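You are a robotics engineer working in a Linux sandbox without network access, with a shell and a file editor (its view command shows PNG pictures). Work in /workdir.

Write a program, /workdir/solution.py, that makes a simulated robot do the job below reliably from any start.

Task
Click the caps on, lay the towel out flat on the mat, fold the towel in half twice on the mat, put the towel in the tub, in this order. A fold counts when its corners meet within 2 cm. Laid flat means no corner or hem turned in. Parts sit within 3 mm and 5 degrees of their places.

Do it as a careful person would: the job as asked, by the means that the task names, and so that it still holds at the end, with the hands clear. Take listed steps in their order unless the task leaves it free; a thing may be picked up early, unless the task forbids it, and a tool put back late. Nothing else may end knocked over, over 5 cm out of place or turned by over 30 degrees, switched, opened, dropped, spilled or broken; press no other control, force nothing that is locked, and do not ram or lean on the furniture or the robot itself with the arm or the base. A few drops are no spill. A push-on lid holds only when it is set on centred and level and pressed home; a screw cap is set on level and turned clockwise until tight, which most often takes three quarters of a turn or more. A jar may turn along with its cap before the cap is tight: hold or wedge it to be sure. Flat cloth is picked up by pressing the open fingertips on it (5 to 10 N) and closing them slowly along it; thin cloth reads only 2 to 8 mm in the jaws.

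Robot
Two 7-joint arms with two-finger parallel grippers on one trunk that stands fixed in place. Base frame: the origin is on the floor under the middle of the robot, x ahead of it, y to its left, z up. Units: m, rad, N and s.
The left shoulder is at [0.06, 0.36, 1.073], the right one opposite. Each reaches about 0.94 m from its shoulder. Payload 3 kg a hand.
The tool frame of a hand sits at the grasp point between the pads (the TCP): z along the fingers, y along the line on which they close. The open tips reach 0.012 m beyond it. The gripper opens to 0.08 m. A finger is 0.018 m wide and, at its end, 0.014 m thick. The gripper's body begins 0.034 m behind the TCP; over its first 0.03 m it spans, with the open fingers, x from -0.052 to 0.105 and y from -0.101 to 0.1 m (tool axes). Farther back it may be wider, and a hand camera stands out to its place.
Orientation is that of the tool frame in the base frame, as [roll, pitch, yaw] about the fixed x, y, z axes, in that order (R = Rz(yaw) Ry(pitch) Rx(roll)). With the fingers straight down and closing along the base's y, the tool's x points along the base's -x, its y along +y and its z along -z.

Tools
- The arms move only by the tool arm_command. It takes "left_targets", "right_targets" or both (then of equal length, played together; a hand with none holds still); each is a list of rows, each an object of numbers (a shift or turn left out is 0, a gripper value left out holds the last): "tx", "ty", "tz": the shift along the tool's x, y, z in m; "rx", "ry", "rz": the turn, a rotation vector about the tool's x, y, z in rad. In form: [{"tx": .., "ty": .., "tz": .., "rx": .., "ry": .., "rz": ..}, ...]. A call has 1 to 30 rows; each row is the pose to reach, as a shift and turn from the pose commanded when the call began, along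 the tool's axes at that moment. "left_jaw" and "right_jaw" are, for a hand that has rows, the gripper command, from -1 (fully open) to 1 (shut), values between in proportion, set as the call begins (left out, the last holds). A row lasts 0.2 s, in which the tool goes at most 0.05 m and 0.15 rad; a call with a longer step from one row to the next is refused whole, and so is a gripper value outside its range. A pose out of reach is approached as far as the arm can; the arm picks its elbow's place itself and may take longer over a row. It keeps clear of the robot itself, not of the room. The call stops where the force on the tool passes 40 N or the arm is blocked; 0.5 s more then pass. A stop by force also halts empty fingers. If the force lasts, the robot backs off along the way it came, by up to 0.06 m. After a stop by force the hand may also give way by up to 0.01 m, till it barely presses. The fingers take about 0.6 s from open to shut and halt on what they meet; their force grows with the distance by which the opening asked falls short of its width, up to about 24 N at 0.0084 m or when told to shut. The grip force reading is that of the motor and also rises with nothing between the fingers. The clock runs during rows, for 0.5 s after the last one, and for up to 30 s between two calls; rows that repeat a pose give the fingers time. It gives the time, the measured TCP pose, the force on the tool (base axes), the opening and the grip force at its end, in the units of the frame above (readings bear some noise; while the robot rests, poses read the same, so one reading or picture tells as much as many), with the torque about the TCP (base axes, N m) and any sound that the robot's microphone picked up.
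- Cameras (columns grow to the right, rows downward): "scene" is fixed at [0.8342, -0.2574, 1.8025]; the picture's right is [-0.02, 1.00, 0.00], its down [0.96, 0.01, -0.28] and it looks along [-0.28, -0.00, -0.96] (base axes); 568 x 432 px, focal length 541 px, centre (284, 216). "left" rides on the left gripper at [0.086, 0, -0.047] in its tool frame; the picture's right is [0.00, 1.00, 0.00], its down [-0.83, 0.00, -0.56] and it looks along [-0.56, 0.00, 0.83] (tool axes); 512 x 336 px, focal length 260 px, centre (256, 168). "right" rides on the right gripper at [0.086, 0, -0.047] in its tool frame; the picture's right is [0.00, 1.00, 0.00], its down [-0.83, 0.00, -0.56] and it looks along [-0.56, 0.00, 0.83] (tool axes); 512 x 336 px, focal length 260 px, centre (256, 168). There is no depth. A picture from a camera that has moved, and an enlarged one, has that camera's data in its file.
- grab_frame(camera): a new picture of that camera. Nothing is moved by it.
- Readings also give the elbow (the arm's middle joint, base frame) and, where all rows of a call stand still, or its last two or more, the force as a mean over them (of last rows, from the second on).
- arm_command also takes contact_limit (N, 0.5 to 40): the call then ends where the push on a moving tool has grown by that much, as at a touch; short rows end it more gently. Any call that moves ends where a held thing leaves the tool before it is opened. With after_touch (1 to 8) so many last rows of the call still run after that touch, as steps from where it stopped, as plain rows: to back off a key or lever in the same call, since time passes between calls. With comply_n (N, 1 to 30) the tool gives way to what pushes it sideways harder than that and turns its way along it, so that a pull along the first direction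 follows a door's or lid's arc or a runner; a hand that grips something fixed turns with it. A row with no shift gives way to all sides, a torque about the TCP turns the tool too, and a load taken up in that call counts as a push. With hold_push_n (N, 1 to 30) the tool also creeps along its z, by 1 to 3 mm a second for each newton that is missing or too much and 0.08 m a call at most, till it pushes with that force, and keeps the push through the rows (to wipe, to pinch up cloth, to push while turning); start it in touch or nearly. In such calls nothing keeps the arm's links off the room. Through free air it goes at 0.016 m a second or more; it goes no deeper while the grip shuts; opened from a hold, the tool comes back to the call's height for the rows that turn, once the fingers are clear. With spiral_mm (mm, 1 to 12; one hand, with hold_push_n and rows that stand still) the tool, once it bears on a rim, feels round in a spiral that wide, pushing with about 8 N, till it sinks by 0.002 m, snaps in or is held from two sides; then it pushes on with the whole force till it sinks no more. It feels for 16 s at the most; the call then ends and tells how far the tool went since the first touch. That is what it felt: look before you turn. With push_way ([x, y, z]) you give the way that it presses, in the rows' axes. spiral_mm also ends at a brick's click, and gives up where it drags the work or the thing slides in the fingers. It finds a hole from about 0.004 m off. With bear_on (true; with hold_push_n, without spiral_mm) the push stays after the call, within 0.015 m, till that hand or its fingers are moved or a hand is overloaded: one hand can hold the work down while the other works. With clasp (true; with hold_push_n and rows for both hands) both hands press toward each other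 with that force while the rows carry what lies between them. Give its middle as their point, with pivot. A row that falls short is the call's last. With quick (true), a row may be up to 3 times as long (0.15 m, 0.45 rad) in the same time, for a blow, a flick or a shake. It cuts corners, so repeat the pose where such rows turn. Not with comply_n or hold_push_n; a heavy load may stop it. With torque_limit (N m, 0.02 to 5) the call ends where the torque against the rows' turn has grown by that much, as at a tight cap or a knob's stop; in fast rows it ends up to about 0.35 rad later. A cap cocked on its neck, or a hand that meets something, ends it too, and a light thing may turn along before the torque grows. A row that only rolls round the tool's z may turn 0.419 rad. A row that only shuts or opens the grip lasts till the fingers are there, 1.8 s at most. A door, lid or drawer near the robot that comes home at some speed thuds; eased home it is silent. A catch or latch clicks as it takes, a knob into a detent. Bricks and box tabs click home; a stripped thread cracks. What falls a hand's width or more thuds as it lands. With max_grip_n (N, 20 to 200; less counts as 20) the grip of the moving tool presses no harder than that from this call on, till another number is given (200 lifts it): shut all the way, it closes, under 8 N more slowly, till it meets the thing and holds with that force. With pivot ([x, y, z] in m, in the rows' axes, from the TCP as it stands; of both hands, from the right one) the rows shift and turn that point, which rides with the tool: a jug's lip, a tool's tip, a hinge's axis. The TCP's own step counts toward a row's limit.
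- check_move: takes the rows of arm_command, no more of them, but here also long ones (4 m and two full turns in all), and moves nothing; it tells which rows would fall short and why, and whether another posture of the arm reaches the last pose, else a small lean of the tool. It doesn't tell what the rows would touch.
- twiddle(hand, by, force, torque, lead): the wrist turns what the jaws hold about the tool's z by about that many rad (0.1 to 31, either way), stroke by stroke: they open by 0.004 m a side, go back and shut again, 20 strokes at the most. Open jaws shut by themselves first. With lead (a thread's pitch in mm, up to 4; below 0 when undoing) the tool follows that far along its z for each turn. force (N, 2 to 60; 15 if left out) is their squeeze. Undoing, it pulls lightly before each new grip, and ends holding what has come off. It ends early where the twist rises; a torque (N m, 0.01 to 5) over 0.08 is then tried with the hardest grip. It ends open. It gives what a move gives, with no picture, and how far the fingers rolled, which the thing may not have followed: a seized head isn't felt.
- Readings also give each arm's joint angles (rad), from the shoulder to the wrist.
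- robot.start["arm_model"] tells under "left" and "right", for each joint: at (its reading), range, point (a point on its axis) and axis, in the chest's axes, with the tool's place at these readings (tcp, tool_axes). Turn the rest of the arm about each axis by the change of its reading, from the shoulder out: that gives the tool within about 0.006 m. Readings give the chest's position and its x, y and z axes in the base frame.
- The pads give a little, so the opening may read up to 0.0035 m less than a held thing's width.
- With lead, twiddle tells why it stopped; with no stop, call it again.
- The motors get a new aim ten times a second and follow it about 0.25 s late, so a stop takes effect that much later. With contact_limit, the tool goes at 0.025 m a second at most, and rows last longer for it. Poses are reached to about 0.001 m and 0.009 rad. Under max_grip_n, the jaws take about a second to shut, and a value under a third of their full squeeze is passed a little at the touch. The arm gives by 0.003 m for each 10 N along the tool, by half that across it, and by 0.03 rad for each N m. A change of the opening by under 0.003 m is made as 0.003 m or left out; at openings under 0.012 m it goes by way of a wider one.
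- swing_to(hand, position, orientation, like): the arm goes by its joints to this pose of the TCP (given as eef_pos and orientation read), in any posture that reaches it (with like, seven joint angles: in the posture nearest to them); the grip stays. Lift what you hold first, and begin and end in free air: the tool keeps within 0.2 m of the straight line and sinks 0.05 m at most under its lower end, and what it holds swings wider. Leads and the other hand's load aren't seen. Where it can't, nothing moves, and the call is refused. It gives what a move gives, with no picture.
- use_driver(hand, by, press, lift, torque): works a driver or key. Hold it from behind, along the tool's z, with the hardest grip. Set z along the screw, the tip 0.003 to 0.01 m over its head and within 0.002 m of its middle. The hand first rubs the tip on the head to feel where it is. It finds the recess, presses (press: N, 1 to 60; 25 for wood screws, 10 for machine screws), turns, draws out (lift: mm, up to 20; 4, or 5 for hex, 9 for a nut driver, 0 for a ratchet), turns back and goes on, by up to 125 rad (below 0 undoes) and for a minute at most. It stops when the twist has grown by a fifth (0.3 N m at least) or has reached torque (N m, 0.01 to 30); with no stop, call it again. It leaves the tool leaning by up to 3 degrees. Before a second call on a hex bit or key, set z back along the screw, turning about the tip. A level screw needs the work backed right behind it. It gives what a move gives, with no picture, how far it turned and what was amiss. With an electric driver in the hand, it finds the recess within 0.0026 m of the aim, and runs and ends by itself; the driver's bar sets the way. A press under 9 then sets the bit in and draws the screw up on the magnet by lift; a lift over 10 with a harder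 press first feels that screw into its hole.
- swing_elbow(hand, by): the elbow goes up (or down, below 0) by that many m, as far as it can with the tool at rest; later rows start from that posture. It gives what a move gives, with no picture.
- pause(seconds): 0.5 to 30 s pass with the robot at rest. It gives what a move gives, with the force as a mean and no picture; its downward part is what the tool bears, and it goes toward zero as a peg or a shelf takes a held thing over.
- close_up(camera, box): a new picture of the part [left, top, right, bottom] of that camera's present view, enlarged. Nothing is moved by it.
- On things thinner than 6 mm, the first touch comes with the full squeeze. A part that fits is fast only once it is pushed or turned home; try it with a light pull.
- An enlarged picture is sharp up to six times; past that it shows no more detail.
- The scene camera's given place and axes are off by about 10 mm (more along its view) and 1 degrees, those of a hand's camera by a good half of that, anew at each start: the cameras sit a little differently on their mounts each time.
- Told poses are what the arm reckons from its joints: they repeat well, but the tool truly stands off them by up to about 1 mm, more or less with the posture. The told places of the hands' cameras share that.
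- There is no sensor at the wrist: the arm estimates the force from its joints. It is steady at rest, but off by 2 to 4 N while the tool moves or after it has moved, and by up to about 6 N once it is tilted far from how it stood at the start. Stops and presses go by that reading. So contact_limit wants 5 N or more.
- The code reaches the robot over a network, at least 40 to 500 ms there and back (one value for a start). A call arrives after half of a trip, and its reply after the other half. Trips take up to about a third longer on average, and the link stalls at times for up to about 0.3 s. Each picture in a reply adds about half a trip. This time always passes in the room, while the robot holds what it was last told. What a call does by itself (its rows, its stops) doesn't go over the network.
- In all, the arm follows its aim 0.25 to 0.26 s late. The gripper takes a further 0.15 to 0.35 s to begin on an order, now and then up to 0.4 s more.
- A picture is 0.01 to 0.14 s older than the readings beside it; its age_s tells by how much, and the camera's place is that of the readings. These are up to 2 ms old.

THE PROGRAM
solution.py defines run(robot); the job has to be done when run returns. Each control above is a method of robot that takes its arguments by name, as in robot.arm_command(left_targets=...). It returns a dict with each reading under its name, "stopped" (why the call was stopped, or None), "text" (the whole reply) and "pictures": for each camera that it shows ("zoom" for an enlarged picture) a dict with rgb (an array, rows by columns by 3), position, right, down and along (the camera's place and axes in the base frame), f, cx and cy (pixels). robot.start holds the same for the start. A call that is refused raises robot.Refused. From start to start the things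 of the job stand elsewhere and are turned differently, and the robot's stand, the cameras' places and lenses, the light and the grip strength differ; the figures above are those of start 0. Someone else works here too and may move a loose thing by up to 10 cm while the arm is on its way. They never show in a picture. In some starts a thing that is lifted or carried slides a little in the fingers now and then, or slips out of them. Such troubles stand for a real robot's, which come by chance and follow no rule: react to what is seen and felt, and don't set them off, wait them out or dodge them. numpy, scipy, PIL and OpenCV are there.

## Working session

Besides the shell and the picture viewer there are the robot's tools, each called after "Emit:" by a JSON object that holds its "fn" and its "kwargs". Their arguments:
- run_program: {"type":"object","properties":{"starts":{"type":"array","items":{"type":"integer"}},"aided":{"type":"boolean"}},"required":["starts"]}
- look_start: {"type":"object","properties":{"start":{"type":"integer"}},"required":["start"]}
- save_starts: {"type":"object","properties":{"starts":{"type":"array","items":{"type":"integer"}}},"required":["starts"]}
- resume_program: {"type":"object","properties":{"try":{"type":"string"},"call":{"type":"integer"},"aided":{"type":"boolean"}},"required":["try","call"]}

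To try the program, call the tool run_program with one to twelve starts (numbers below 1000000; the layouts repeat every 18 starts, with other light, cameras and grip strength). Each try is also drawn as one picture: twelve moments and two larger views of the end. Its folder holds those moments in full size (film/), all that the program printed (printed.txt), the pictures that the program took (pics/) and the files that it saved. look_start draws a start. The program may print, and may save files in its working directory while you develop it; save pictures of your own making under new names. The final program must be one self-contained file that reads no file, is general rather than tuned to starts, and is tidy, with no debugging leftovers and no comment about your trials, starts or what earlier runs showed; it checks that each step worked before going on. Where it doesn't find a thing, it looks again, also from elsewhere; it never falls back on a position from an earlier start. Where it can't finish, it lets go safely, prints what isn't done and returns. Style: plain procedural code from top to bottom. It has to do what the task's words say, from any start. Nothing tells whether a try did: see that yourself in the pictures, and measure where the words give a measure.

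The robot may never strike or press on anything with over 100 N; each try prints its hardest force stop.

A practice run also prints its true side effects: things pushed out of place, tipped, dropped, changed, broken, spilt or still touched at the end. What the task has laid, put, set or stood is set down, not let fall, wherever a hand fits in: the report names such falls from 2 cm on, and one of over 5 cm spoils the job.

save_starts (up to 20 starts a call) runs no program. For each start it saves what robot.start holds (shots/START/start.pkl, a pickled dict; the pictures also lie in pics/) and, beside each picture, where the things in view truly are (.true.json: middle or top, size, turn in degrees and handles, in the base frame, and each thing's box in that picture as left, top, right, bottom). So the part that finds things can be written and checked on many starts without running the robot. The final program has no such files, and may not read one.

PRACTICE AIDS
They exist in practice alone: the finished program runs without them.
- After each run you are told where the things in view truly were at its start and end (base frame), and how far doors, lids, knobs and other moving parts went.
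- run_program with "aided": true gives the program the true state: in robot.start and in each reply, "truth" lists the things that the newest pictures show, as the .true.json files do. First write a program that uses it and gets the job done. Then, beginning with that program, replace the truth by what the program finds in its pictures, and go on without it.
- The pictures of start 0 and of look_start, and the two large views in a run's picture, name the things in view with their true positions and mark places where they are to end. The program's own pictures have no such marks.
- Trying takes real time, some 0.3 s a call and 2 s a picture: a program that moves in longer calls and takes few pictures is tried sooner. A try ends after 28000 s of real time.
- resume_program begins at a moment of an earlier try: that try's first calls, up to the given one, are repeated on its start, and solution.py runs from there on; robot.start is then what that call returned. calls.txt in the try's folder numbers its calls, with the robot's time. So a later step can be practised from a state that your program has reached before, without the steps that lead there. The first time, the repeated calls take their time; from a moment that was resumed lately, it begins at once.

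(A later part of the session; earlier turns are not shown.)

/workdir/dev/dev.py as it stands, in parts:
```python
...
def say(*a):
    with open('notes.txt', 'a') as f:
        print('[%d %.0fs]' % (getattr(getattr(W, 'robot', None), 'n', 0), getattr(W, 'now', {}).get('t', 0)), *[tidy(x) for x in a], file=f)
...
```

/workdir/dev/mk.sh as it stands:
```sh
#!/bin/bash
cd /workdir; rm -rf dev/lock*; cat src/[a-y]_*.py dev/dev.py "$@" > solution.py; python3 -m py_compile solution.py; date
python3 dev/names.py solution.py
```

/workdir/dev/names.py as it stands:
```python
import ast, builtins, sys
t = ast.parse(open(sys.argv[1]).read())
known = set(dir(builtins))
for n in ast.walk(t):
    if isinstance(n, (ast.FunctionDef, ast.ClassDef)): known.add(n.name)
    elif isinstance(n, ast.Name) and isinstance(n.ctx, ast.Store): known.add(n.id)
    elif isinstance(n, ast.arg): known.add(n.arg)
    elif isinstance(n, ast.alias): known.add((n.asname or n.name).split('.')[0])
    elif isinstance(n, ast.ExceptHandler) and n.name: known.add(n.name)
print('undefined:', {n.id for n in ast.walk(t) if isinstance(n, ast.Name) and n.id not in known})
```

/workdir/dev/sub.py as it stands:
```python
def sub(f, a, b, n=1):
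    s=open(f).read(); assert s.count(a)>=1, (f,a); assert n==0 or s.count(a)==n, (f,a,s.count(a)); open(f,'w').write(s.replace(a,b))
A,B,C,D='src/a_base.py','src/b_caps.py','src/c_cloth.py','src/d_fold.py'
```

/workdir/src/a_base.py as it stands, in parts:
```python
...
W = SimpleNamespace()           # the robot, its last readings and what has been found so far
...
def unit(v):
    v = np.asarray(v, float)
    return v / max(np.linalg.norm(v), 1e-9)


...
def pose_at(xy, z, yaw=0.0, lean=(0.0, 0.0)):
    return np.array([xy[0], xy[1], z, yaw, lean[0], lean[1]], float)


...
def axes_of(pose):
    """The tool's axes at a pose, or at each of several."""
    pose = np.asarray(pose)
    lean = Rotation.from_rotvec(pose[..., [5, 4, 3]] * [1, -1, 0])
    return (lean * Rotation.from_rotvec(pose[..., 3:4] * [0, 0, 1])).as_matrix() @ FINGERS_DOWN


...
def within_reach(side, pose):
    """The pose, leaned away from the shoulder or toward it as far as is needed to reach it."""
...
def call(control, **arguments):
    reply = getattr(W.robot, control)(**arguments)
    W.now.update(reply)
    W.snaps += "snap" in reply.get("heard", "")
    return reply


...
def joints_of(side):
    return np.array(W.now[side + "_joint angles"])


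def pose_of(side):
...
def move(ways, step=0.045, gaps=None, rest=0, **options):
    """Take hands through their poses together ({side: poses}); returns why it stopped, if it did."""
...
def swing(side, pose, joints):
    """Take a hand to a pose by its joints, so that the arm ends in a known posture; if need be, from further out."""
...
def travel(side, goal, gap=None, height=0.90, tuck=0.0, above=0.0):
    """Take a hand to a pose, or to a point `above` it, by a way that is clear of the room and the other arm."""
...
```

```bash
cd /workdir; cat src/d_fold.py
```

```text
# ---------------------------------------------------------------- folding

LEAN = 0.34                     # hands that work close together lean toward each other by this much
DRAG = 0.175                    # how far the hands go to draw the doubled towel out on the mat


def see_folded():
    """The outline of the folded towel, seen from straight above."""
    park("left")
    poses = np.array([looking("right", W.towel - [0.03, 0.0], yaw, 0.32, 0.05) for yaw in (np.pi, 0.0)])
    travel("right", poses[np.argmax(room("right", poses, 0.08) > 0.02)], 0.08)
    outline, whole = towel_in([towel_view("right")])
    return outline if whole else see_towel()


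def size_of(outline):
    """The short and the long side of the smallest oblong round an outline, and the part of it that is filled."""
    short, long = sorted(cv2.minAreaRect(np.float32(outline))[1])
    return short, long, cover_of(outline) * TOWEL_SIDE ** 2 / (short * long)


def draw_back(height):
    """Lift both hands straight up, and then further up and apart, and open them."""
    here = {side: pose_of(side) for side in SIDES}
    away = {side: pose_at(0.04 * unit(here[side][:2] - here[OTHER[side]][:2]), height + 0.04) for side in SIDES}
    move({side: [raised(pose, height), within_reach(side, pose + away[side])] for side, pose in here.items()},
         step=0.02)
    set_jaws(SIDES, 0.05, 1)


def lay_doubled(ways, hung=4, gap=0.03):
    """Hang the towel by its crease (the first poses), lay it down and open the fingers; tells whether that worked."""
    if not carry({side: way[1:hung] for side, way in ways.items()}, step=0.025, rest=2):
        return False
    meet('hung')
    if not carry({side: way[hung:] for side, way in ways.items()}, step=0.02):
        return False
    meet('laid')
    set_jaws(SIDES, gap, max_grip_n=200)
    return True


def first_fold_ways(grips, last):
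    """From grips on both side hems up till the halves hang together (the fourth pose), and down away from the robot."""
    left, right = (grips[side].pose[:2] for side in SIDES)
    middle, half, angle = (left + right) / 2, np.linalg.norm(left - right) / 2, wrap(heading(left - right) - np.pi / 2)
    first = last - [DRAG, 0.0]
    steps = [(middle, TOUCH + 0.06, 0), (middle, TOUCH + 0.13, 0), (first, TOUCH + 0.165, 1)]
    steps += [(xy, z, 1) for xy, z, _ in laying(first, last, 0.145)]
    return {side: [grip.pose] + [holding_pose(side, xy - INWARD[side] * half * toward(np.pi / 2 + angle * (1 - part)),
                                              z + grip.pose[2] - TOUCH, grip.pose[3] - part * angle,
                                              (1 - part) * grip.pose[4:])
                                 for xy, z, part in steps]
            for side, grip in grips.items()}


def strip_x():
    """Where both hands have room to work on the middle of the doubled towel."""
    return max(W.mat[0] - 0.08, 0.46)


def strip_places():
    """Places where the first fold can end with the towel clear of the manifold and within the left hand's reach."""
    middle, yaw, boxes = W.things["manifold"]
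    turn = Rotation.from_rotvec([0, 0, yaw]).as_matrix()
    for spare, x, y in itertools.product((0.004, -0.02), strip_x() + np.array([0.06, 0.08, 0.1]),
                                         np.clip(W.mat[1] + [0.0, 0.016, 0.028], -0.33, W.mat[1] + 0.028)):
        edge = np.linspace([x - DRAG, y - 0.146, TABLE], [x + 0.02, y - 0.146, TABLE], 20) - [*middle, 0]
        if box_gap(edge @ turn, np.zeros(20), boxes) > spare:
            yield np.array([x, y])


def centre_on_hem(side, grip):
    """Shift a grip along its closing line, half way to the towel's middle as the hand's camera above it sees that."""
    view, along, reach = look(side), left_of(toward(grip.pose[3])), np.arange(-0.17, 0.17, 0.0005)
    pixels = project(view, np.c_[grip.pose[:2] + np.outer(reach, along), np.full(len(reach), MAT_TOP + 0.001)])
    cloth = reach[cv2.remap(np.float32(red(view)), np.float32(pixels[None]), None, cv2.INTER_LINEAR)[0] > 0.5]
    say('chord', side[0], len(cloth) and ((cloth[-1] - cloth[0]) * 1000, (cloth[-1] + cloth[0]) * 500 * np.sign(along[0])))
    if len(cloth) and 0.28 < cloth[-1] - cloth[0] < 0.305:
        grip.pose[:2] += (cloth[0] + cloth[-1]) / 4 * along
    true_offset(side, grip)


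def first_fold(ends):
    """Lift the towel by the middle of its side hems and lay it down doubled; tells whether the hands did so."""
    for inset in (0.02, 0.035, 0.05):
        options = {side: hem_grips(side, (near + far) / 2 + inset * INWARD[side] * left_of(along), along)
                   for side, (near, far) in ends.items() for along in [unit(far - near)]}
        plan = plan_hands(options, strip_places(), first_fold_ways)
        say('fold plan', [len(o) for o in options.values()], plan and ([g.pose[3:] for g in plan[0].values()], plan[1]['right'], plan[2] - W.mat))
        if plan:
            break
    else:
        return False
    grips, tucks, last = plan
    go_above(grips, tucks, 0.12)
    for side, grip in grips.items():
        centre_on_hem(side, grip)
    if not pinch_ridges(grips):
        let_go(*SIDES)
        return False
    W.towel = last - [0.06, 0.0]
    if not lay_doubled(first_fold_ways(grips, last)):
        return False
    move({side: pose_of(side) + pose_at((0.035, 0.0), 0.0) for side in SIDES}, step=0.015)      # tips the crease over
    draw_back(0.04)
    return True


def abreast(steps):
    """Ways of the hands, leaning toward each other, for steps of middle, height, span and the left one's bearing."""
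    ways = {side: [] for side in SIDES}
    for side, (middle, z, span, angle) in itertools.product(SIDES, steps):
        inward = INWARD[side] * toward(angle)
        xy = middle - inward * span / 2
        yaw = in_yaw_range(side, xy, heading(inward))
        ways[side].append(within_reach(side, pose_at(xy, z + 0.002, yaw, LEAN * inward)))
    return {side: np.array(way) for side, way in ways.items()}


def roomiest(choices):
    """The first of several pairs of ways on which the arms have room, or else the roomiest, with the elbows' tucks."""
    tried = []
    for ways in choices:
        for tucks in ((-0.06, -0.06), (-0.1, 0.0), (0.0, 0.0), (0.0, -0.1)):
            tucks = dict(zip(SIDES, tucks))
            starts = {side: posture(side, ways[side][0], tucks[side])[0][0] for side in SIDES}
            tried.append((way_room(ways, starts), ways, tucks))
            if tried[-1][0] > 0.002:
                say('room', len(tried), tried[-1][0])
                return ways, tucks
    say('NO ROOM', max(t[0] for t in tried))
    return max(tried, key=lambda choice: choice[0])[1:]


def second_fold_ways(near, far):
    """Ways from grips on the middle of the strip's hems and crease up (to the fourth pose), and down to the left."""
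    span, angle = np.linalg.norm(near - far), heading(far - near) + np.pi
    middle = (near + far) / 2
    lines = strip_x() + np.array([0.0, -0.03, 0.03])
    for x, back, end in itertools.product(lines, (0.125, 0.1, 0.075), (0.1, 0.078, 0.056)):
        first, last = np.array([x, middle[1] - back]), np.array([x, W.mat[1] + end])
        steps = [(middle, TOUCH + z, span, angle) for z in (0.0, 0.06, 0.13)] + [(first, TOUCH + 0.155, span, np.pi)]
        yield abreast(steps + [(xy, z, span, np.pi) for xy, z, _ in laying(first, last, 0.133)])


def hems_in(view, xy, ahead):
    """Where the lower hem lies, along a line through a point, and how far it sticks out from under the upper one."""
    along, found = np.arange(-0.025, 0.04, 0.00025), []
    for aside in np.linspace(-0.028, 0.028, 9):
        line = xy + aside * left_of(ahead) + np.outer(along, ahead)
        pixels = project(view, np.c_[line, np.full(len(along), MAT_TOP + 0.002)])
        is_red, light = (cv2.remap(np.float32(image), np.float32(pixels[None]), None, cv2.INTER_LINEAR)[0]
                         for image in (red(view), channels(view)[1]))
        first = np.argmax(np.convolve(is_red, np.ones(8) / 8)[7:] > 0.9)
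        dark = light[first:] < 0.7 * np.median(light[first:])
        bands = np.flatnonzero(dark[1:] & ~dark[:-1])
        found.append((along[first], 0.00025 * min([band for band in bands if band > 12], default=0)))
    lower, bare = np.transpose(found)
    return xy + np.median(lower) * ahead, np.percentile(bare, 25)


def bare_lower_hem(hem, ahead, overhang):
    """Push the middle of the upper hem back till the fingertips can bear on the lower one; returns where to pinch."""
    pose = within_reach("left", pose_at(hem, TOUCH + 0.002, heading(ahead), LEAN * ahead))
    park("right")
    travel("left", pose, RIDGE, 0.85, -0.06, 0.035)
    for attempt in range(4):
        view = close_look("left", [[*(hem + (x, y)), MAT_TOP] for x in (-0.04, 0.04) for y in (-0.04, 0.04)], 2)
        lower, bare = hems_in(view, hem, ahead)
        hem_dump(view); say('hems', (lower - hem) @ ahead, bare, overhang); meet('hems')
        if bare > 0.0088 or attempt == 3:
            return lower + max(0.007, bare - 0.0035) * ahead
        push = pose_at((max(0.014 - bare, 0.007) + (0.0 if bare or attempt else overhang)) * ahead, 0.0)
        presses = pose + [pose_at(lower - hem + (bare + inset) * ahead, 0.0) for inset in (0.035, 0.027, 0.02, 0.014)]
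        press = presses[np.argmax(np.r_[posture("left", presses[:-1] + push)[1] < 0.001, True])]
        move({"left": raised(press, 0.02)})
        bear_down({"left": press}, 0.0005)
        move({"left": pose_of("left") + push}, step=0.004)
        move({"left": [raised(pose_of("left"), 0.02), raised(pose, 0.035)]}, step=0.03)


def second_fold():
    """Pinch both layers of the strip across its middle and lay it down doubled again; tells whether that was done."""
    outline = see_folded()
    short, long, filled = size_of(outline)
    snap('strip', W.view, outline); say('STRIP', short, long, filled); meet('FOLD1'); dump('strip', outline)
    if not (0.135 < short < 0.159 and 0.275 < long < 0.315 and filled > 0.92):
        return False
    ends = named(frame_of(outline))
    middle, ahead = np.mean([*ends.values()], (0, 1)), -left_of(unit(ends["left"].mean(0) - ends["right"].mean(0)))
    across = (outline - middle)[abs((outline - middle) @ left_of(ahead)) < 0.04] @ ahead
    hem, crease = np.median(across[across < 0]), np.median(across[across > 0])
    near = bare_lower_hem(middle + hem * ahead, ahead, np.clip(2 * (crease - hem - 0.148), 0.0, 0.012))
    ways, tucks = roomiest(second_fold_ways(near, middle + (crease - 0.008) * ahead))
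    grips = {side: SimpleNamespace(pose=way[0], gap=RIDGE) for side, way in ways.items()}
    go_above(grips, tucks)
    true_offset2(grips)
    if not pinch_ridges(grips, 0.002, "left"):
        let_go(*SIDES)
        return False
    W.towel = (ways["left"][-1, :2] + ways["right"][-1, :2]) / 2 - [0.0, 0.06]
    if not lay_doubled(ways):
        return False
    say('release', *[pose_of(side)[:2] - W.mat for side in SIDES])
    draw_back(0.04)
    return True


# ---------------------------------------------------------------- into the tub

FLAP = (0.0225, 0.028)          # how far in from the last crease the near and the far hand take the folded towel
IN_TUB = TABLE + 0.008          # height of the folded towel in the tub
# How the hands bring the hanging towel over the tub's rim: how far beyond the tub's middle, and how high.
TUB_WAY = ((-0.135, 0.19), (-0.135, 0.16), (-0.125, 0.15), (-0.07, 0.135), (-0.03, 0.11), (0.0, 0.07), (0.025, 0.035),
           (0.06, 0.012))


def tub_ways(near, far):
    """Ways from grips on the last crease up till the towel hangs before the tub (the sixth pose), and into it."""
    tub, yaw, _ = W.things["tub"]
    span, angle, onward = np.linalg.norm(near - far), heading(far - near) + np.pi, toward(yaw + np.pi / 2)
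    steps = [((near + far) / 2, TOUCH + z, span, angle) for z in (0.0, 0.08, 0.19)]
    return abreast(steps + [(tub + y * onward, TOUCH + z, span, np.pi + yaw) for y, z in TUB_WAY])


def gather_crease(poses, tucks, outward):
    """Set one finger of each hand on the folded towel and draw its crease up against it with the other.

    The hands follow their closing jaws, so that the finger on the towel does not drag the uppermost layer.
    """
    steps = {gap: {side: pose + pose_at(0.62 * max(gap - 0.006, 0.0) * outward, 0.001, 0.0, -0.1 * outward)
                   for side, pose in poses.items()} for gap in (0.046, 0.039, 0.033, 0.027, 0.02, 0.013, 0.0)}
    first = steps.pop(0.046)
    go_above({side: SimpleNamespace(pose=pose, gap=0.046) for side, pose in first.items()}, tucks)
    bear_down(first, 0.0)
    for gap, step in steps.items():
        for _ in range(2):
            if not move(step, step=0.003, gaps=dict.fromkeys(SIDES, gap), rest=1, max_grip_n=200 if gap else 20):
                break
    set_jaws(SIDES, 0.0, max_grip_n=20)
    show('scooped', 'left'); show('scooped', 'right'); meet('scooped')
    return 0.0028 < opening("left") < 0.009 and 0.0028 < opening("right") < 0.015


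def put_in_tub(outline):
    """Take the folded towel by both ends of its last crease and lay it into the tub; tells whether the hands did so."""
    for inset in (0.008, 0.005, 0.007, 0.004):
        near, far = named(frame_of(outline))["left"]
        ahead = unit(far - near)
        outward = left_of(ahead)
        near, far = near - FLAP[0] * outward, far - FLAP[1] * outward
        see_tub()
        ways, tucks = roomiest(tub_ways(near + inset * ahead, far - other * ahead) for other in (0.011, 0.007))
        if gather_crease({side: way[0] for side, way in ways.items()}, tucks, outward):
            if not lay_doubled(ways, 6, 0.02):
                return False
            W.towel = W.things["tub"][0]
            draw_back(0.07)
            return True
        set_jaws(SIDES, 0.03)
        draw_back(0.04)
        outline = see_folded()
        snap('regrip', W.view, outline); meet('REGRIP')
    return False


def lies_in_tub():
    """Look into the tub from straight above; tells whether the towel lies in there, still folded."""
    park("right")
    see_tub()
    tub, yaw, _ = W.things["tub"]
    poses = np.array([looking("left", tub, turn, 0.34, 0.0) for turn in (-np.pi, -np.pi / 2, 0.0)])
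    travel("left", poses[np.argmax(room("left", poses, 0.08) > 0.02)], 0.08)
    view = look("left")
    outline, _ = towel_in([bench_map(view, red(view), IN_TUB)])
    if outline is None:
        return False
    short, long, filled = size_of(outline)
    inside = abs((outline - tub) @ np.array([toward(yaw), toward(yaw + np.pi / 2)]).T).max() < 0.105
    snap('tub', view, outline); say('TUB', short, long, filled, inside); meet('TUB'); dump('TUB', outline)
    return inside and short > 0.125 and long < 0.175 and filled > 0.86


# ---------------------------------------------------------------- the job

PATIENCE = 1500                 # seconds for the towel
ONE_ROUND = 300                 # and for one more round of spreading and folding it


def fold_and_stow(ends):
    """Fold the flat towel twice and put it in the tub; tells whether all of that turned out well."""
    W.done = 2
    if not (first_fold(ends) and second_fold()):
        return False
    outline = see_folded()
    short, long, filled = size_of(outline)
    snap('packet', W.view, outline); say('PACKET', short, long, filled); meet('FOLD2'); dump('FOLD2', outline); keep()
    spare = 0.01 * (W.now["t"] > W.deadline - ONE_ROUND)
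    if not (short > 0.135 - spare and long < 0.1585 + spare and filled > 0.92 - 4 * spare):
        return False
    W.done = 3
    return put_in_tub(outline) and lies_in_tub()


def do_the_towel():
    """Spread the towel, fold it and put it away; where that turns out badly, shake it out and begin again."""
    see_tub()
    W.towel = W.head = W.mat + [0.12, 0.33]
    last = None
    while not fold_and_stow(spread_towel(last)):
        say('FAILED')
        if W.now["t"] > W.deadline - ONE_ROUND / 2:
            raise Unfinished("the towel did not come to lie neatly")
        W.done, last = 1, "one"
        shake_out()


def clear_hands():
    """Put down what the hands still hold and take them out of the way."""
    full = [side for side in SIDES if 0.0011 < opening(side) < 0.023]
    if W.mat is not None:
        if full:
            put_down(full)
        park("right", "left")


def run(robot):
    steps = ("click the caps on", "lay the towel out flat", "fold it twice", "put it in the tub")
    begin(robot)
    try:
        find_mat()
        cap_the_ports()
        W.done, W.deadline = 1, W.now["t"] + PATIENCE
        do_the_towel()
        W.done = len(steps)
    except Exception as trouble:        # whatever has gone wrong, the hands still have to let go
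        print(f"Stopped: {trouble}.")
    try:
        clear_hands()
    except robot.Refused as refusal:
        print(f"The hands could not be taken away: {refusal}.")
    print("The job is done." if W.done == len(steps) else f"Not done: {', '.join(steps[W.done:])}.")
```

```bash
cd /workdir; sed -n 260,420p src/a_base.py; sed -n 20,45p runs/096_start135/calls.txt | cut -c1-420; grep -n "REFUSED" -B3 -A4 runs/096_start141/notes.txt | head -40
```

```text
    return float(np.clip(1 - gap / 0.04, -1, 1))


def row_to(origin, pose):
    position, axes = origin
    shift = axes.T @ (pose[:3] - position)
    turn = Rotation.from_matrix(axes.T @ axes_of(pose)).as_rotvec()
    return dict(zip(("tx", "ty", "tz", "rx", "ry", "rz"), map(float, (*shift, *turn))))


def move(ways, step=0.045, gaps=None, rest=0, **options):
    """Take hands through their poses together ({side: poses}); returns why it stopped, if it did."""
    ways = {side: np.vstack([pose_of(side), poses]) for side, poses in ways.items()}
    legs = np.diff(np.stack(list(ways.values())), axis=1)
    cost = np.maximum(np.linalg.norm(legs[..., :3], axis=-1) / step,
                      np.linalg.norm(legs[..., 3:], axis=-1) / 0.13).max(0) + 1e-6
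    knots = np.r_[0, np.cumsum(cost)]
    times = np.linspace(0, knots[-1], int(np.ceil(knots[-1])) + 1)[1:]
    times = np.r_[times, [knots[-1]] * rest]
    paths = {side: np.stack([np.interp(times, knots, column) for column in way.T], 1)
             for side, way in ways.items()}
    origins = {side: measured(side) for side in ways}
    options.update({side + "_jaw": jaw_value(gap) for side, gap in (gaps or {}).items()})
    for first in range(0, len(times), 30):
        part = {side: path[first:first + 30] for side, path in paths.items()}
        rows = {side + "_targets": [row_to(origins[side], pose) for pose in part[side]] for side in ways}
        stopped = call("arm_command", **rows, **options)["stopped"]
        if stopped:
            return stopped
        origins = {side: (part[side][-1, :3], axes_of(part[side][-1])) for side in ways}
    return None


def stand(sides, rows=1, gap=None, **options):
    """Keep hands where they are for some rows, with a new opening if one is given."""
    for side in sides:
        options[side + "_targets"] = [{"tz": 0.0}] * rows
        if gap is not None:
            options[side + "_jaw"] = jaw_value(gap)
    return call("arm_command", **options)


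def swing(side, pose, joints):
    """Take a hand to a pose by its joints, so that the arm ends in a known posture; if need be, from further out."""
    for out in (0.0, 0.04, 0.08):
        aim = within_reach(side, pose + pose_at((out, 0.0), 0.0)) if out else pose
        angles = Rotation.from_matrix(axes_of(aim)).as_euler("xyz")
        try:
            call("swing_to", hand=side, position=aim[:3].tolist(), orientation=angles.tolist(), like=joints.tolist())
        except W.robot.Refused:
            say('REFUSED', out)
            continue
        if not out:
            return
        break
    move({side: pose})


def travel(side, goal, gap=None, height=0.90, tuck=0.0, above=0.0):
    """Take a hand to a pose, or to a point `above` it, by a way that is clear of the room and the other arm."""
    here, hover, ways = pose_of(side), raised(goal, above), []
    arrived = followed(side, posture(side, goal, tuck)[0][0], goal, hover)[0][-1]
    for lift, inset in ((0, 0), (0, 0.05), (0.03, 0.05), (0.03, 0.1), (0.08, 0.1), (0.15, 0.15)):
        ends, legs, short = [], [], 0.0
        for pose, joints in ((here, joints_of(side)), (hover, arrived)):
            end = pose.copy()
            if end[2] < height + lift + 0.03 * bool(inset):
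                end[:3] = *(end[:2] + inset * unit(W.mat + [-0.05, 0] - end[:2])), max(end[2], height + lift)
                end = within_reach(side, end)
            leg, miss = followed(side, joints, pose, end)
            ends, legs, short = ends + [end], legs + [leg], max(short, miss - 0.002)
        path = np.vstack([legs[0][1:], np.linspace(legs[0][-1], legs[1][-1], 16), legs[1][:0:-1]])
        crossing = slice(len(legs[0]), len(legs[0]) + 14)
        space = min(clearance(side, path[crossing], 0.06).min(), clearance(side, path).min() + 0.012, 0.012,
                    room_between({side: path, OTHER[side]: joints_of(OTHER[side])}).min() + 0.02) - 3 * short
        ways.append((space, ends, legs[1][-1]))
        if space == 0.012:
            break
    space, ends, joints = max(ways, key=lambda way: way[0])
    if space < 0.008: say('tight way', space)
    if np.linalg.norm(ends[0] - here) > 0.005:
        move({side: ends[0]})
    swing(side, ends[1], joints)
    if gap is not None or np.linalg.norm(ends[1] - hover) > 0.001:
        move({side: hover}, gaps=None if gap is None else {side: gap})


def parking(side):
    """A pose from which the arm hides nothing on the mat and leaves the other arm its room."""
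    if side == "left":
        return pose_at((0.38, W.mat[1] + 0.56), 1.08, -np.pi / 2)
    return pose_at((0.44, min(W.mat[1] - 0.22, -0.37)), 1.02)


def holds_cloth(side):
    return 0.0011 < opening(side) < 0.022


def park(*sides):
    """Take hands out of the way, unless they hold the towel."""
    for side in sides:
        if not holds_cloth(side) and np.linalg.norm(pose_of(side)[:3] - parking(side)[:3]) > 0.01:
            travel(side, parking(side))


# ---------------------------------------------------------------- cameras

def colour_cast(rgb):
    """The tint that a camera gives to the grey things which fill most of its view."""
    pixels = cv2.blur(rgb.astype(np.float32), (5, 5))[::4, ::4].reshape(-1, 3)
    pixels = pixels[(pixels.min(1) > 50) & (pixels.max(1) < 245)]
    tints, cast = pixels / pixels.mean(1, keepdims=True), np.ones(3, np.float32)
    for spread in (0.16, 0.08, 0.04):
        grey = abs(tints - cast).max(1) < spread
        if grey.sum() > 100:
            cast = np.median(tints[grey], 0)
    return cast


def corrected(picture, camera, error=None):
    """A picture with its camera's true place, from the error of the mount (turn, shift)."""
    error = W.error[camera] if error is None else error
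    axes = np.stack([picture["right"], picture["down"], picture["along"]], 1)
    return SimpleNamespace(rgb=picture["rgb"], told=picture, camera=camera, f=picture["f"],
                           centre=np.array([picture["cx"], picture["cy"]]) - 0.5,
                           eye=picture["position"] + axes @ error[3:],
                           axes=axes @ cv2.Rodrigues(np.array(error[:3], float))[0])


def look(camera):
    return corrected(call("grab_frame", camera=camera)["pictures"][camera], camera)


def expected_view(side, position, axes):
    """The camera of a hand whose tool is at this position, with these axes."""
    start = W.robot.start
    view = corrected(start["pictures"][side], side)
    turn = axes @ Rotation.from_euler("xyz", start[side + "_orientation"]).as_matrix().T
    view.eye, view.axes = position + turn @ (view.eye - start[side + "_eef_pos"]), turn @ view.axes
    return view


def close_look(camera, points, margin):
    """An enlarged picture of the part of a hand camera's view that holds the points."""
    view = expected_view(camera, *measured(camera))
    pixels, size = project(view, points), np.array(view.rgb.shape[1::-1])
    low = np.clip(pixels.min(0) - margin, 0, size - 40)
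    high = np.clip(pixels.max(0) + margin, low + 40, size)
    reply = call("close_up", camera=camera, box=[int(v) for v in (*low, *high)])
    return corrected(reply["pictures"]["zoom"], camera)


def project(view, points):
    local = (np.asarray(points, float) - view.eye) @ view.axes
    return view.centre + view.f * local[..., :2] / np.maximum(local[..., 2:], 1e-3)


def on_plane(view, pixels, z):
    flat = (np.asarray(pixels, float) - view.centre) / view.f
    rays = np.concatenate([flat, np.ones_like(flat[..., :1])], -1) @ view.axes.T
    return view.eye[:2] + rays[..., :2] * (z - view.eye[2]) / np.minimum(rays[..., 2:], -1e-3)
20 27.2 s grab_frame
21 27.4 s close_up
22 33.9 s swing_to
23 35.6 s arm_command
24 35.7 s close_up
25 38.8 s arm_command
26 40.0 s arm_command
27 41.2 s arm_command
28 42.6 s arm_command
29 44.7 s arm_command
30 45.6 s arm_command
31 45.7 s close_up
32 46.9 s arm_command
33 48.1 s arm_command
34 49.7 s arm_command
35 50.5 s arm_command
36 51.5 s arm_command
37 52.6 s arm_command
38 52.7 s grab_frame
39 53.8 s arm_command
40 54.9 s arm_command
41 55.0 s grab_frame
42 56.0 s arm_command
43 57.2 s arm_command
44 57.3 s grab_frame
3-[21 28s] plan <xy=[ 0.471 -0.627] z=0.757 shy=0 lean=0.5 yaw=0.225 tuck=0 merit=0.006424> <xy=[ 0.558 -0.712] z=0.7925 shy=0 lean=0.5 yaw=-1.775 tuck=0 merit=0.007655>
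4-[24 35s] seen ([ 0. -0.])
5-[26 40s] took r z7.7 F0.5 gap19.2 
6:[28 43s] REFUSED 0
7-[29 43s] POSTURE [-0.16  0.35 -0.25  2.26 -0.79  0.59  2.06] [ 0.03  0.45 -0.41  2.14 -0.6   0.6   1.94]
8-[32 52s] bore [ 0.    -0.001]
9-[33 57s] touch 0 r z44.3 F1.9 gap19.2 STOP
10-[34 60s] pressed {} 1 r z38.5 F25.1 gap19.3 
```

```bash
cd /workdir; cat src/b_caps.py | sed -n 95,330p
```

```text
    """The loose caps within reach of a point: where a cap's foot and its top would both be yellow."""
    mask = yellow(view)
    for port in ports_now():
        mask &= ~cylinder_mask(view, port, 0.768, 0.793, 0.0115)
    if has_cap():
        tcp = measured("right")[0]
        mask &= ~cylinder_mask(view, tcp[:2], tcp[2] - 0.02, tcp[2] + 0.005, 0.018)
    corner, score = middle - reach - 0.014, 0.0
    for z in (TABLE + 0.001, TABLE + CAP_HEIGHT - 0.002):
        plane = from_above(view, np.float32(mask), corner, (2 * reach + 0.028,) * 2, z, cell)
        score += disc_mean(plane, 0.0095 / cell) - 0.2 * disc_mean(plane, 0.013 / cell, 0.011 / cell)
    places = corner + cell * np.stack(np.indices(score.shape), -1)
    offsets = places - W.mat
    score[(abs(places - middle).max(-1) > reach) | (offsets[..., 0] > 0.2)
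          | ((offsets[..., 0] > 0.135) & (abs(offsets[..., 1] + 0.27) < 0.06))] = 0
    caps = []
    while score.max() > 1.4:
        near = np.linalg.norm(places - places[np.unravel_index(score.argmax(), score.shape)], axis=-1)
        caps.append(places[(near < 0.004) & (score > score.max() - 0.03)].mean(0))
        score[near < 0.017] = 0
    return caps


# ---------------------------------------------------------------- capping

def survey():
    """Look over the right part of the bench; returns the open ports and the loose caps."""
    caps, is_open = [], None
    for offset, yaw, distance, slant in (((-0.03, -0.24), 0.0, 0.34, 0.2), ((-0.03, -0.26), -1.4, 0.33, 0.4),
                                         ((0.0, -0.12), 0.3, 0.4, 0.4)):
        travel("right", looking("right", W.mat + offset, yaw, distance, slant))
        view = look("right")
        if find_ports(view) is None:
            continue
        seen = find_ports(close_look("right", np.c_[ports_now(), [PORT_TOP] * 4], 20))
        is_open = is_open if seen is None else seen
        caps += [xy for xy in find_caps(view, W.mat + [-0.05, -0.12], 0.3, 0.001)
                 if all(np.linalg.norm(xy - cap) > 0.012 for cap in caps)]
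        if is_open is not None and len(caps) + has_cap() == is_open.sum():
            break
    if is_open is None:
        raise Unfinished("the manifold was not found")
    return list(ports_now()[is_open]), caps


def has_cap():
    return 0.015 < opening("right") < 0.023


def holding(hold, above=0.0):
    """The pose of the right hand for a hold on a cap: it leans about its closing line."""
    return pose_at(hold.xy - hold.shy * toward(hold.yaw), hold.z + 0.006 * abs(hold.lean) + above,
                   hold.yaw, hold.lean * toward(hold.yaw))


def holds_at(xy, z, others, shy=0.0):
    """For each lean, the roomiest hold on a cap among others; `shy` keeps the pads back from its middle."""
    post = np.array([[-0.008, 0.008, -0.008, 0.008, TABLE + CAP_HEIGHT if z < 0.77 else 0.793]])
    things = [(other, 0.0, post) for other in others if np.linalg.norm(other - xy) > 0.01]
    if z < 0.77:
        things.append(W.things["manifold"])
    best = []
    for lean in LEANS:
        options = []
        for tuck in (0.0, 0.1, 0.2):
            holds = [SimpleNamespace(xy=xy, z=z, shy=shy, lean=lean, yaw=yaw, tuck=tuck)
                     for yaw in np.arange(-2.9, 3.0, 0.125)]
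            for hold, space in zip(holds, room("right", [holding(hold) for hold in holds], 0.034, things, tuck)):
                hold.merit = min(space, 0.012) - 0.0005 * abs(hold.yaw) - 0.004 * abs(lean) - 0.007 * tuck
            options += holds
        best.append(max(options, key=lambda hold: hold.merit))
    return best


def go_over(hold, above, gap=None):
    travel("right", holding(hold), gap, 0.825, hold.tuck, above)


def take_cap(hold):
    """Look at a cap from close by and grip it; tells whether it is in the fingers."""
    go_over(hold, 0.06, 0.034)
    seen = find_caps(close_look("right", [[*hold.xy, 0.75]], 70), hold.xy, 0.005, 0.00025)
    say('seen', [xy - hold.xy for xy in seen])
    if not seen or abs(seen[0] - hold.xy).max() > 0.0045:
        return False
    hold.xy = seen[0]
    if not move({"right": [holding(hold, 0.04), holding(hold)]}, step=0.005, contact_limit=8):
        stand(["right"], gap=0.0, max_grip_n=200)
    show('took', 'right')
    move({"right": holding(hold, 0.06)}, step=0.025, gaps=None if has_cap() else {"right": 0.034})
    return has_cap()


def let_go_of_cap():
    stand(["right"], gap=0.03)
    move({"right": raised(pose_of("right"), 0.04)})


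def set_cap_down(taken, caps):
    """Stand the cap that is in the fingers on a free place of the mat."""
    spots = [W.mat + (x, y) for x in (0.0, -0.08, 0.06) for y in (-0.08, -0.03, 0.02)]
    spot = max(spots, key=lambda xy: min(0.14, *np.linalg.norm(np.array([*caps, *ports_now()]) - xy, axis=1)))
    hold = holds_at(spot, taken.z, caps)[LEANS.index(taken.lean)]
    go_over(hold, 0.02)
    move({"right": holding(hold, -0.003)}, step=0.002, contact_limit=5)
    let_go_of_cap()


def press_down(**options):
    stand(["right"], 10, hold_push_n=26, push_way=(-measured("right")[1][2]).tolist(), **options)
    show('pressed %s %d' % (options, W.snaps), 'right')


def push_cap_on(hold):
    """Find the port's bore from close by, set the held cap on it and press until it snaps."""
    go_over(hold, 0.033)
    bore = find_bore(close_look("right", [[*hold.xy, PORT_TOP]], 45), hold.xy, 0.008)
    say('bore', None if bore is None else bore - hold.xy)
    if bore is None or not has_cap():
        return
    hold.xy, snaps = bore, W.snaps
    if move({"right": [holding(hold, 0.018), holding(hold, -0.008)]}, step=0.002, contact_limit=7):
        show('touch %d' % W.snaps, 'right')
        if pose_of("right")[2] > holding(hold, 0.006)[2]:
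            press_down(spiral_mm=4)
        if W.snaps == snaps and pose_of("right")[2] < holding(hold, 0.006)[2]:
            press_down()
    if W.snaps > snaps:
        let_go_of_cap()
    else:
        move({"right": holding(hold, 0.04)}, step=0.01)


def press_caps_home():
    """Press on every cap with shut fingertips."""
    for port in ports_now():
        hold = max(holds_at(port, 0.805, ports_now()), key=lambda hold: hold.merit)
        go_over(hold, 0.02, 0.0)
        if move({"right": holding(hold, -0.007)}, step=0.002, contact_limit=7):
            press_down()
        move({"right": holding(hold, 0.025)})


def cap_the_ports():
    taken = None
    park("left")
    for _ in range(16):
        ports, caps = survey()
        say('survey', len(ports), np.array(caps).round(3).tolist(), W.snaps, has_cap())
        if has_cap():
            set_cap_down(taken, caps)
            continue
        if not ports or not caps:
            break
        sets = holds_at(min(ports, key=lambda xy: xy[1]), CAP_SEATED, ports_now())
        enough = min(0.003, max(hold.merit for hold in sets) - 0.002)
        pairs = [pair for cap in caps for pair in zip(holds_at(cap, CAP_HOLD, caps), sets)]
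        taken, seat = max(pairs, key=lambda pair: min(pair[0].merit, pair[1].merit) + 0.1 * pair[0].merit)
        hemmed_in = [cap for cap in caps if abs(cap - W.mat).max() > 0.13]
        if not hemmed_in or (taken.merit > 0.002 and seat.merit > enough):
            say('plan', taken, seat)
            if take_cap(taken):
                push_cap_on(seat)
        else:
            taken = max((hold for cap in hemmed_in for shy in (0.0, 0.004)
                         for hold in holds_at(cap, CAP_HOLD + 0.004, caps, shy)), key=lambda hold: hold.merit)
            say('aside', taken)
            if take_cap(taken):
                set_cap_down(taken, caps)
    if ports:
        raise Unfinished(f"{len(ports)} of the ports have no cap")
    if W.snaps < len(PORT_PLACES):
        press_caps_home()
```

```bash
cd /workdir; cat dev/w5.py | head -40; cp src/a_base.py dev/a_base_v20.py; cat > /tmp/e1.py <<'EOF'
exec(open('dev/sub.py').read())
old=open('src/a_base.py').read()
old=old[old.index('def swing(side'):old.index('def travel(side')]
new='''def swing(side, pose, joints):
    """Take a hand to a pose by its joints, so that the arm ends in a known posture; if need be, by a wider way."""
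    for up, out in itertools.product((0.0, 0.05, 0.1, 0.15), (0.0, 0.04, 0.08)):
        if up and not out:
            here = pose_of(side)
            move({side: within_reach(side, here + pose_at(0.03 * unit(W.mat - here[:2]), 0.05))})
        aim = within_reach(side, pose + pose_at((out, 0.0), up)) if up or out else pose
        angles = Rotation.from_matrix(axes_of(aim)).as_euler("xyz")
        try:
            call("swing_to", hand=side, position=aim[:3].tolist(), orientation=angles.tolist(), like=joints.tolist())
        except W.robot.Refused as refusal:
            say('REFUSED', up, out, str(refusal), joints_of(side), joints, pose_of(side), aim)
            continue
        if aim is pose:
            return
        break
    move({side: pose})


'''
sub(A, old, new)
EOF
python3 /tmp/e1.py
```

```text
def run(robot):
    begin(Log(robot)); W.cap = 980
    def job():
        find_mat(); keep(); say('calibrated')
        cap_the_ports(); say('CAPS', W.snaps)
        W.done, W.deadline = 1, W.now["t"] + PATIENCE
        do_the_towel(); say('DONE'); clear_hands(); meet('END')
    guarded(job)
```

```bash
cd /workdir; sed 's/W.cap = 980/W.cap = 66/' dev/w5.py > dev/w9.py; bash dev/mk.sh dev/zm.py dev/w9.py; python3 -c "import ast;ast.parse(open('solution.py').read())"
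```

```text
undefined: set()
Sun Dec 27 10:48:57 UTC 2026
```

Emit:
{"fn": "run_program", "kwargs": {"starts": [135], "aided": true}}

```text
start 135: the program ran to its end; ended at 63 s after 97 calls; force stops 0; side effects: gm cap3 is still touched; picture: runs/097_start135/film.png
truly, at the start (base frame, m): glue manifold middle [0.58, -0.519, 0.763], turned -151.0 degrees; yellow port cap middle [0.47, -0.557, 0.749], turned -110.0 degrees; yellow port cap middle [0.372, -0.393, 0.749], turned 66.0 degrees; yellow port cap middle [0.572, -0.432, 0.749], turned -64.0 degrees; yellow port cap middle [0.418, -0.428, 0.749], turned 24.0 degrees; towel middle [0.69, 0.085, 0.755], its own corners [[0.668, 0.085, 0.741], [0.657, 0.012, 0.749], [0.654, 0.031, 0.752], [0.738, 0.179, 0.741]], 27% lying open; mat top [0.59, -0.205, 0.741], turned -90.0 degrees; tub top [0.49, 0.12, 0.744], turned -90.0 degrees; burnt screen middle [0.84, -0.045, 0.765], turned -90.0 degrees; new screen middle [0.825, -0.105, 0.765], turned -90.0 degrees; screen retainer middle [0.87, 0.015, 0.745], turned -90.0 degrees; tub middle [0.49, 0.12, 0.765], turned -90.0 degrees; glue filter base middle [0.845, -0.22, 0.803], turned -90.0 degrees
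truly, at the end (base frame, m): glue manifold middle [0.58, -0.519, 0.763], turned -151.0 degrees; yellow port cap middle [0.572, -0.432, 0.749], turned -64.0 degrees; yellow port cap middle [0.495, -0.329, 0.967], turned 16.0 degrees; towel middle [0.69, 0.085, 0.755], its own corners [[0.668, 0.085, 0.741], [0.657, 0.012, 0.749], [0.654, 0.031, 0.752], [0.738, 0.179, 0.741]], 27% lying open; mat top [0.59, -0.205, 0.741], turned -90.0 degrees; tub top [0.49, 0.12, 0.744], turned -90.0 degrees; test record slip middle [0.425, 0.39, 0.881], its own corners [[0.375, 0.424, 0.88], [0.375, 0.356, 0.881], [0.475, 0.356, 0.88], [0.475, 0.424, 0.88]], 100% lying open; scrap tray middle [0.77, -0.475, 0.755], turned -90.0 degrees; filter bell middle [0.835, -0.345, 0.777], turned -90.0 degrees; tub middle [0.49, 0.12, 0.765], turned -90.0 degrees; glue filter base middle [0.845, -0.22, 0.803], turned -90.0 degrees; black thumb nut middle [0.865, -0.41, 0.749], turned -90.0 degrees
```

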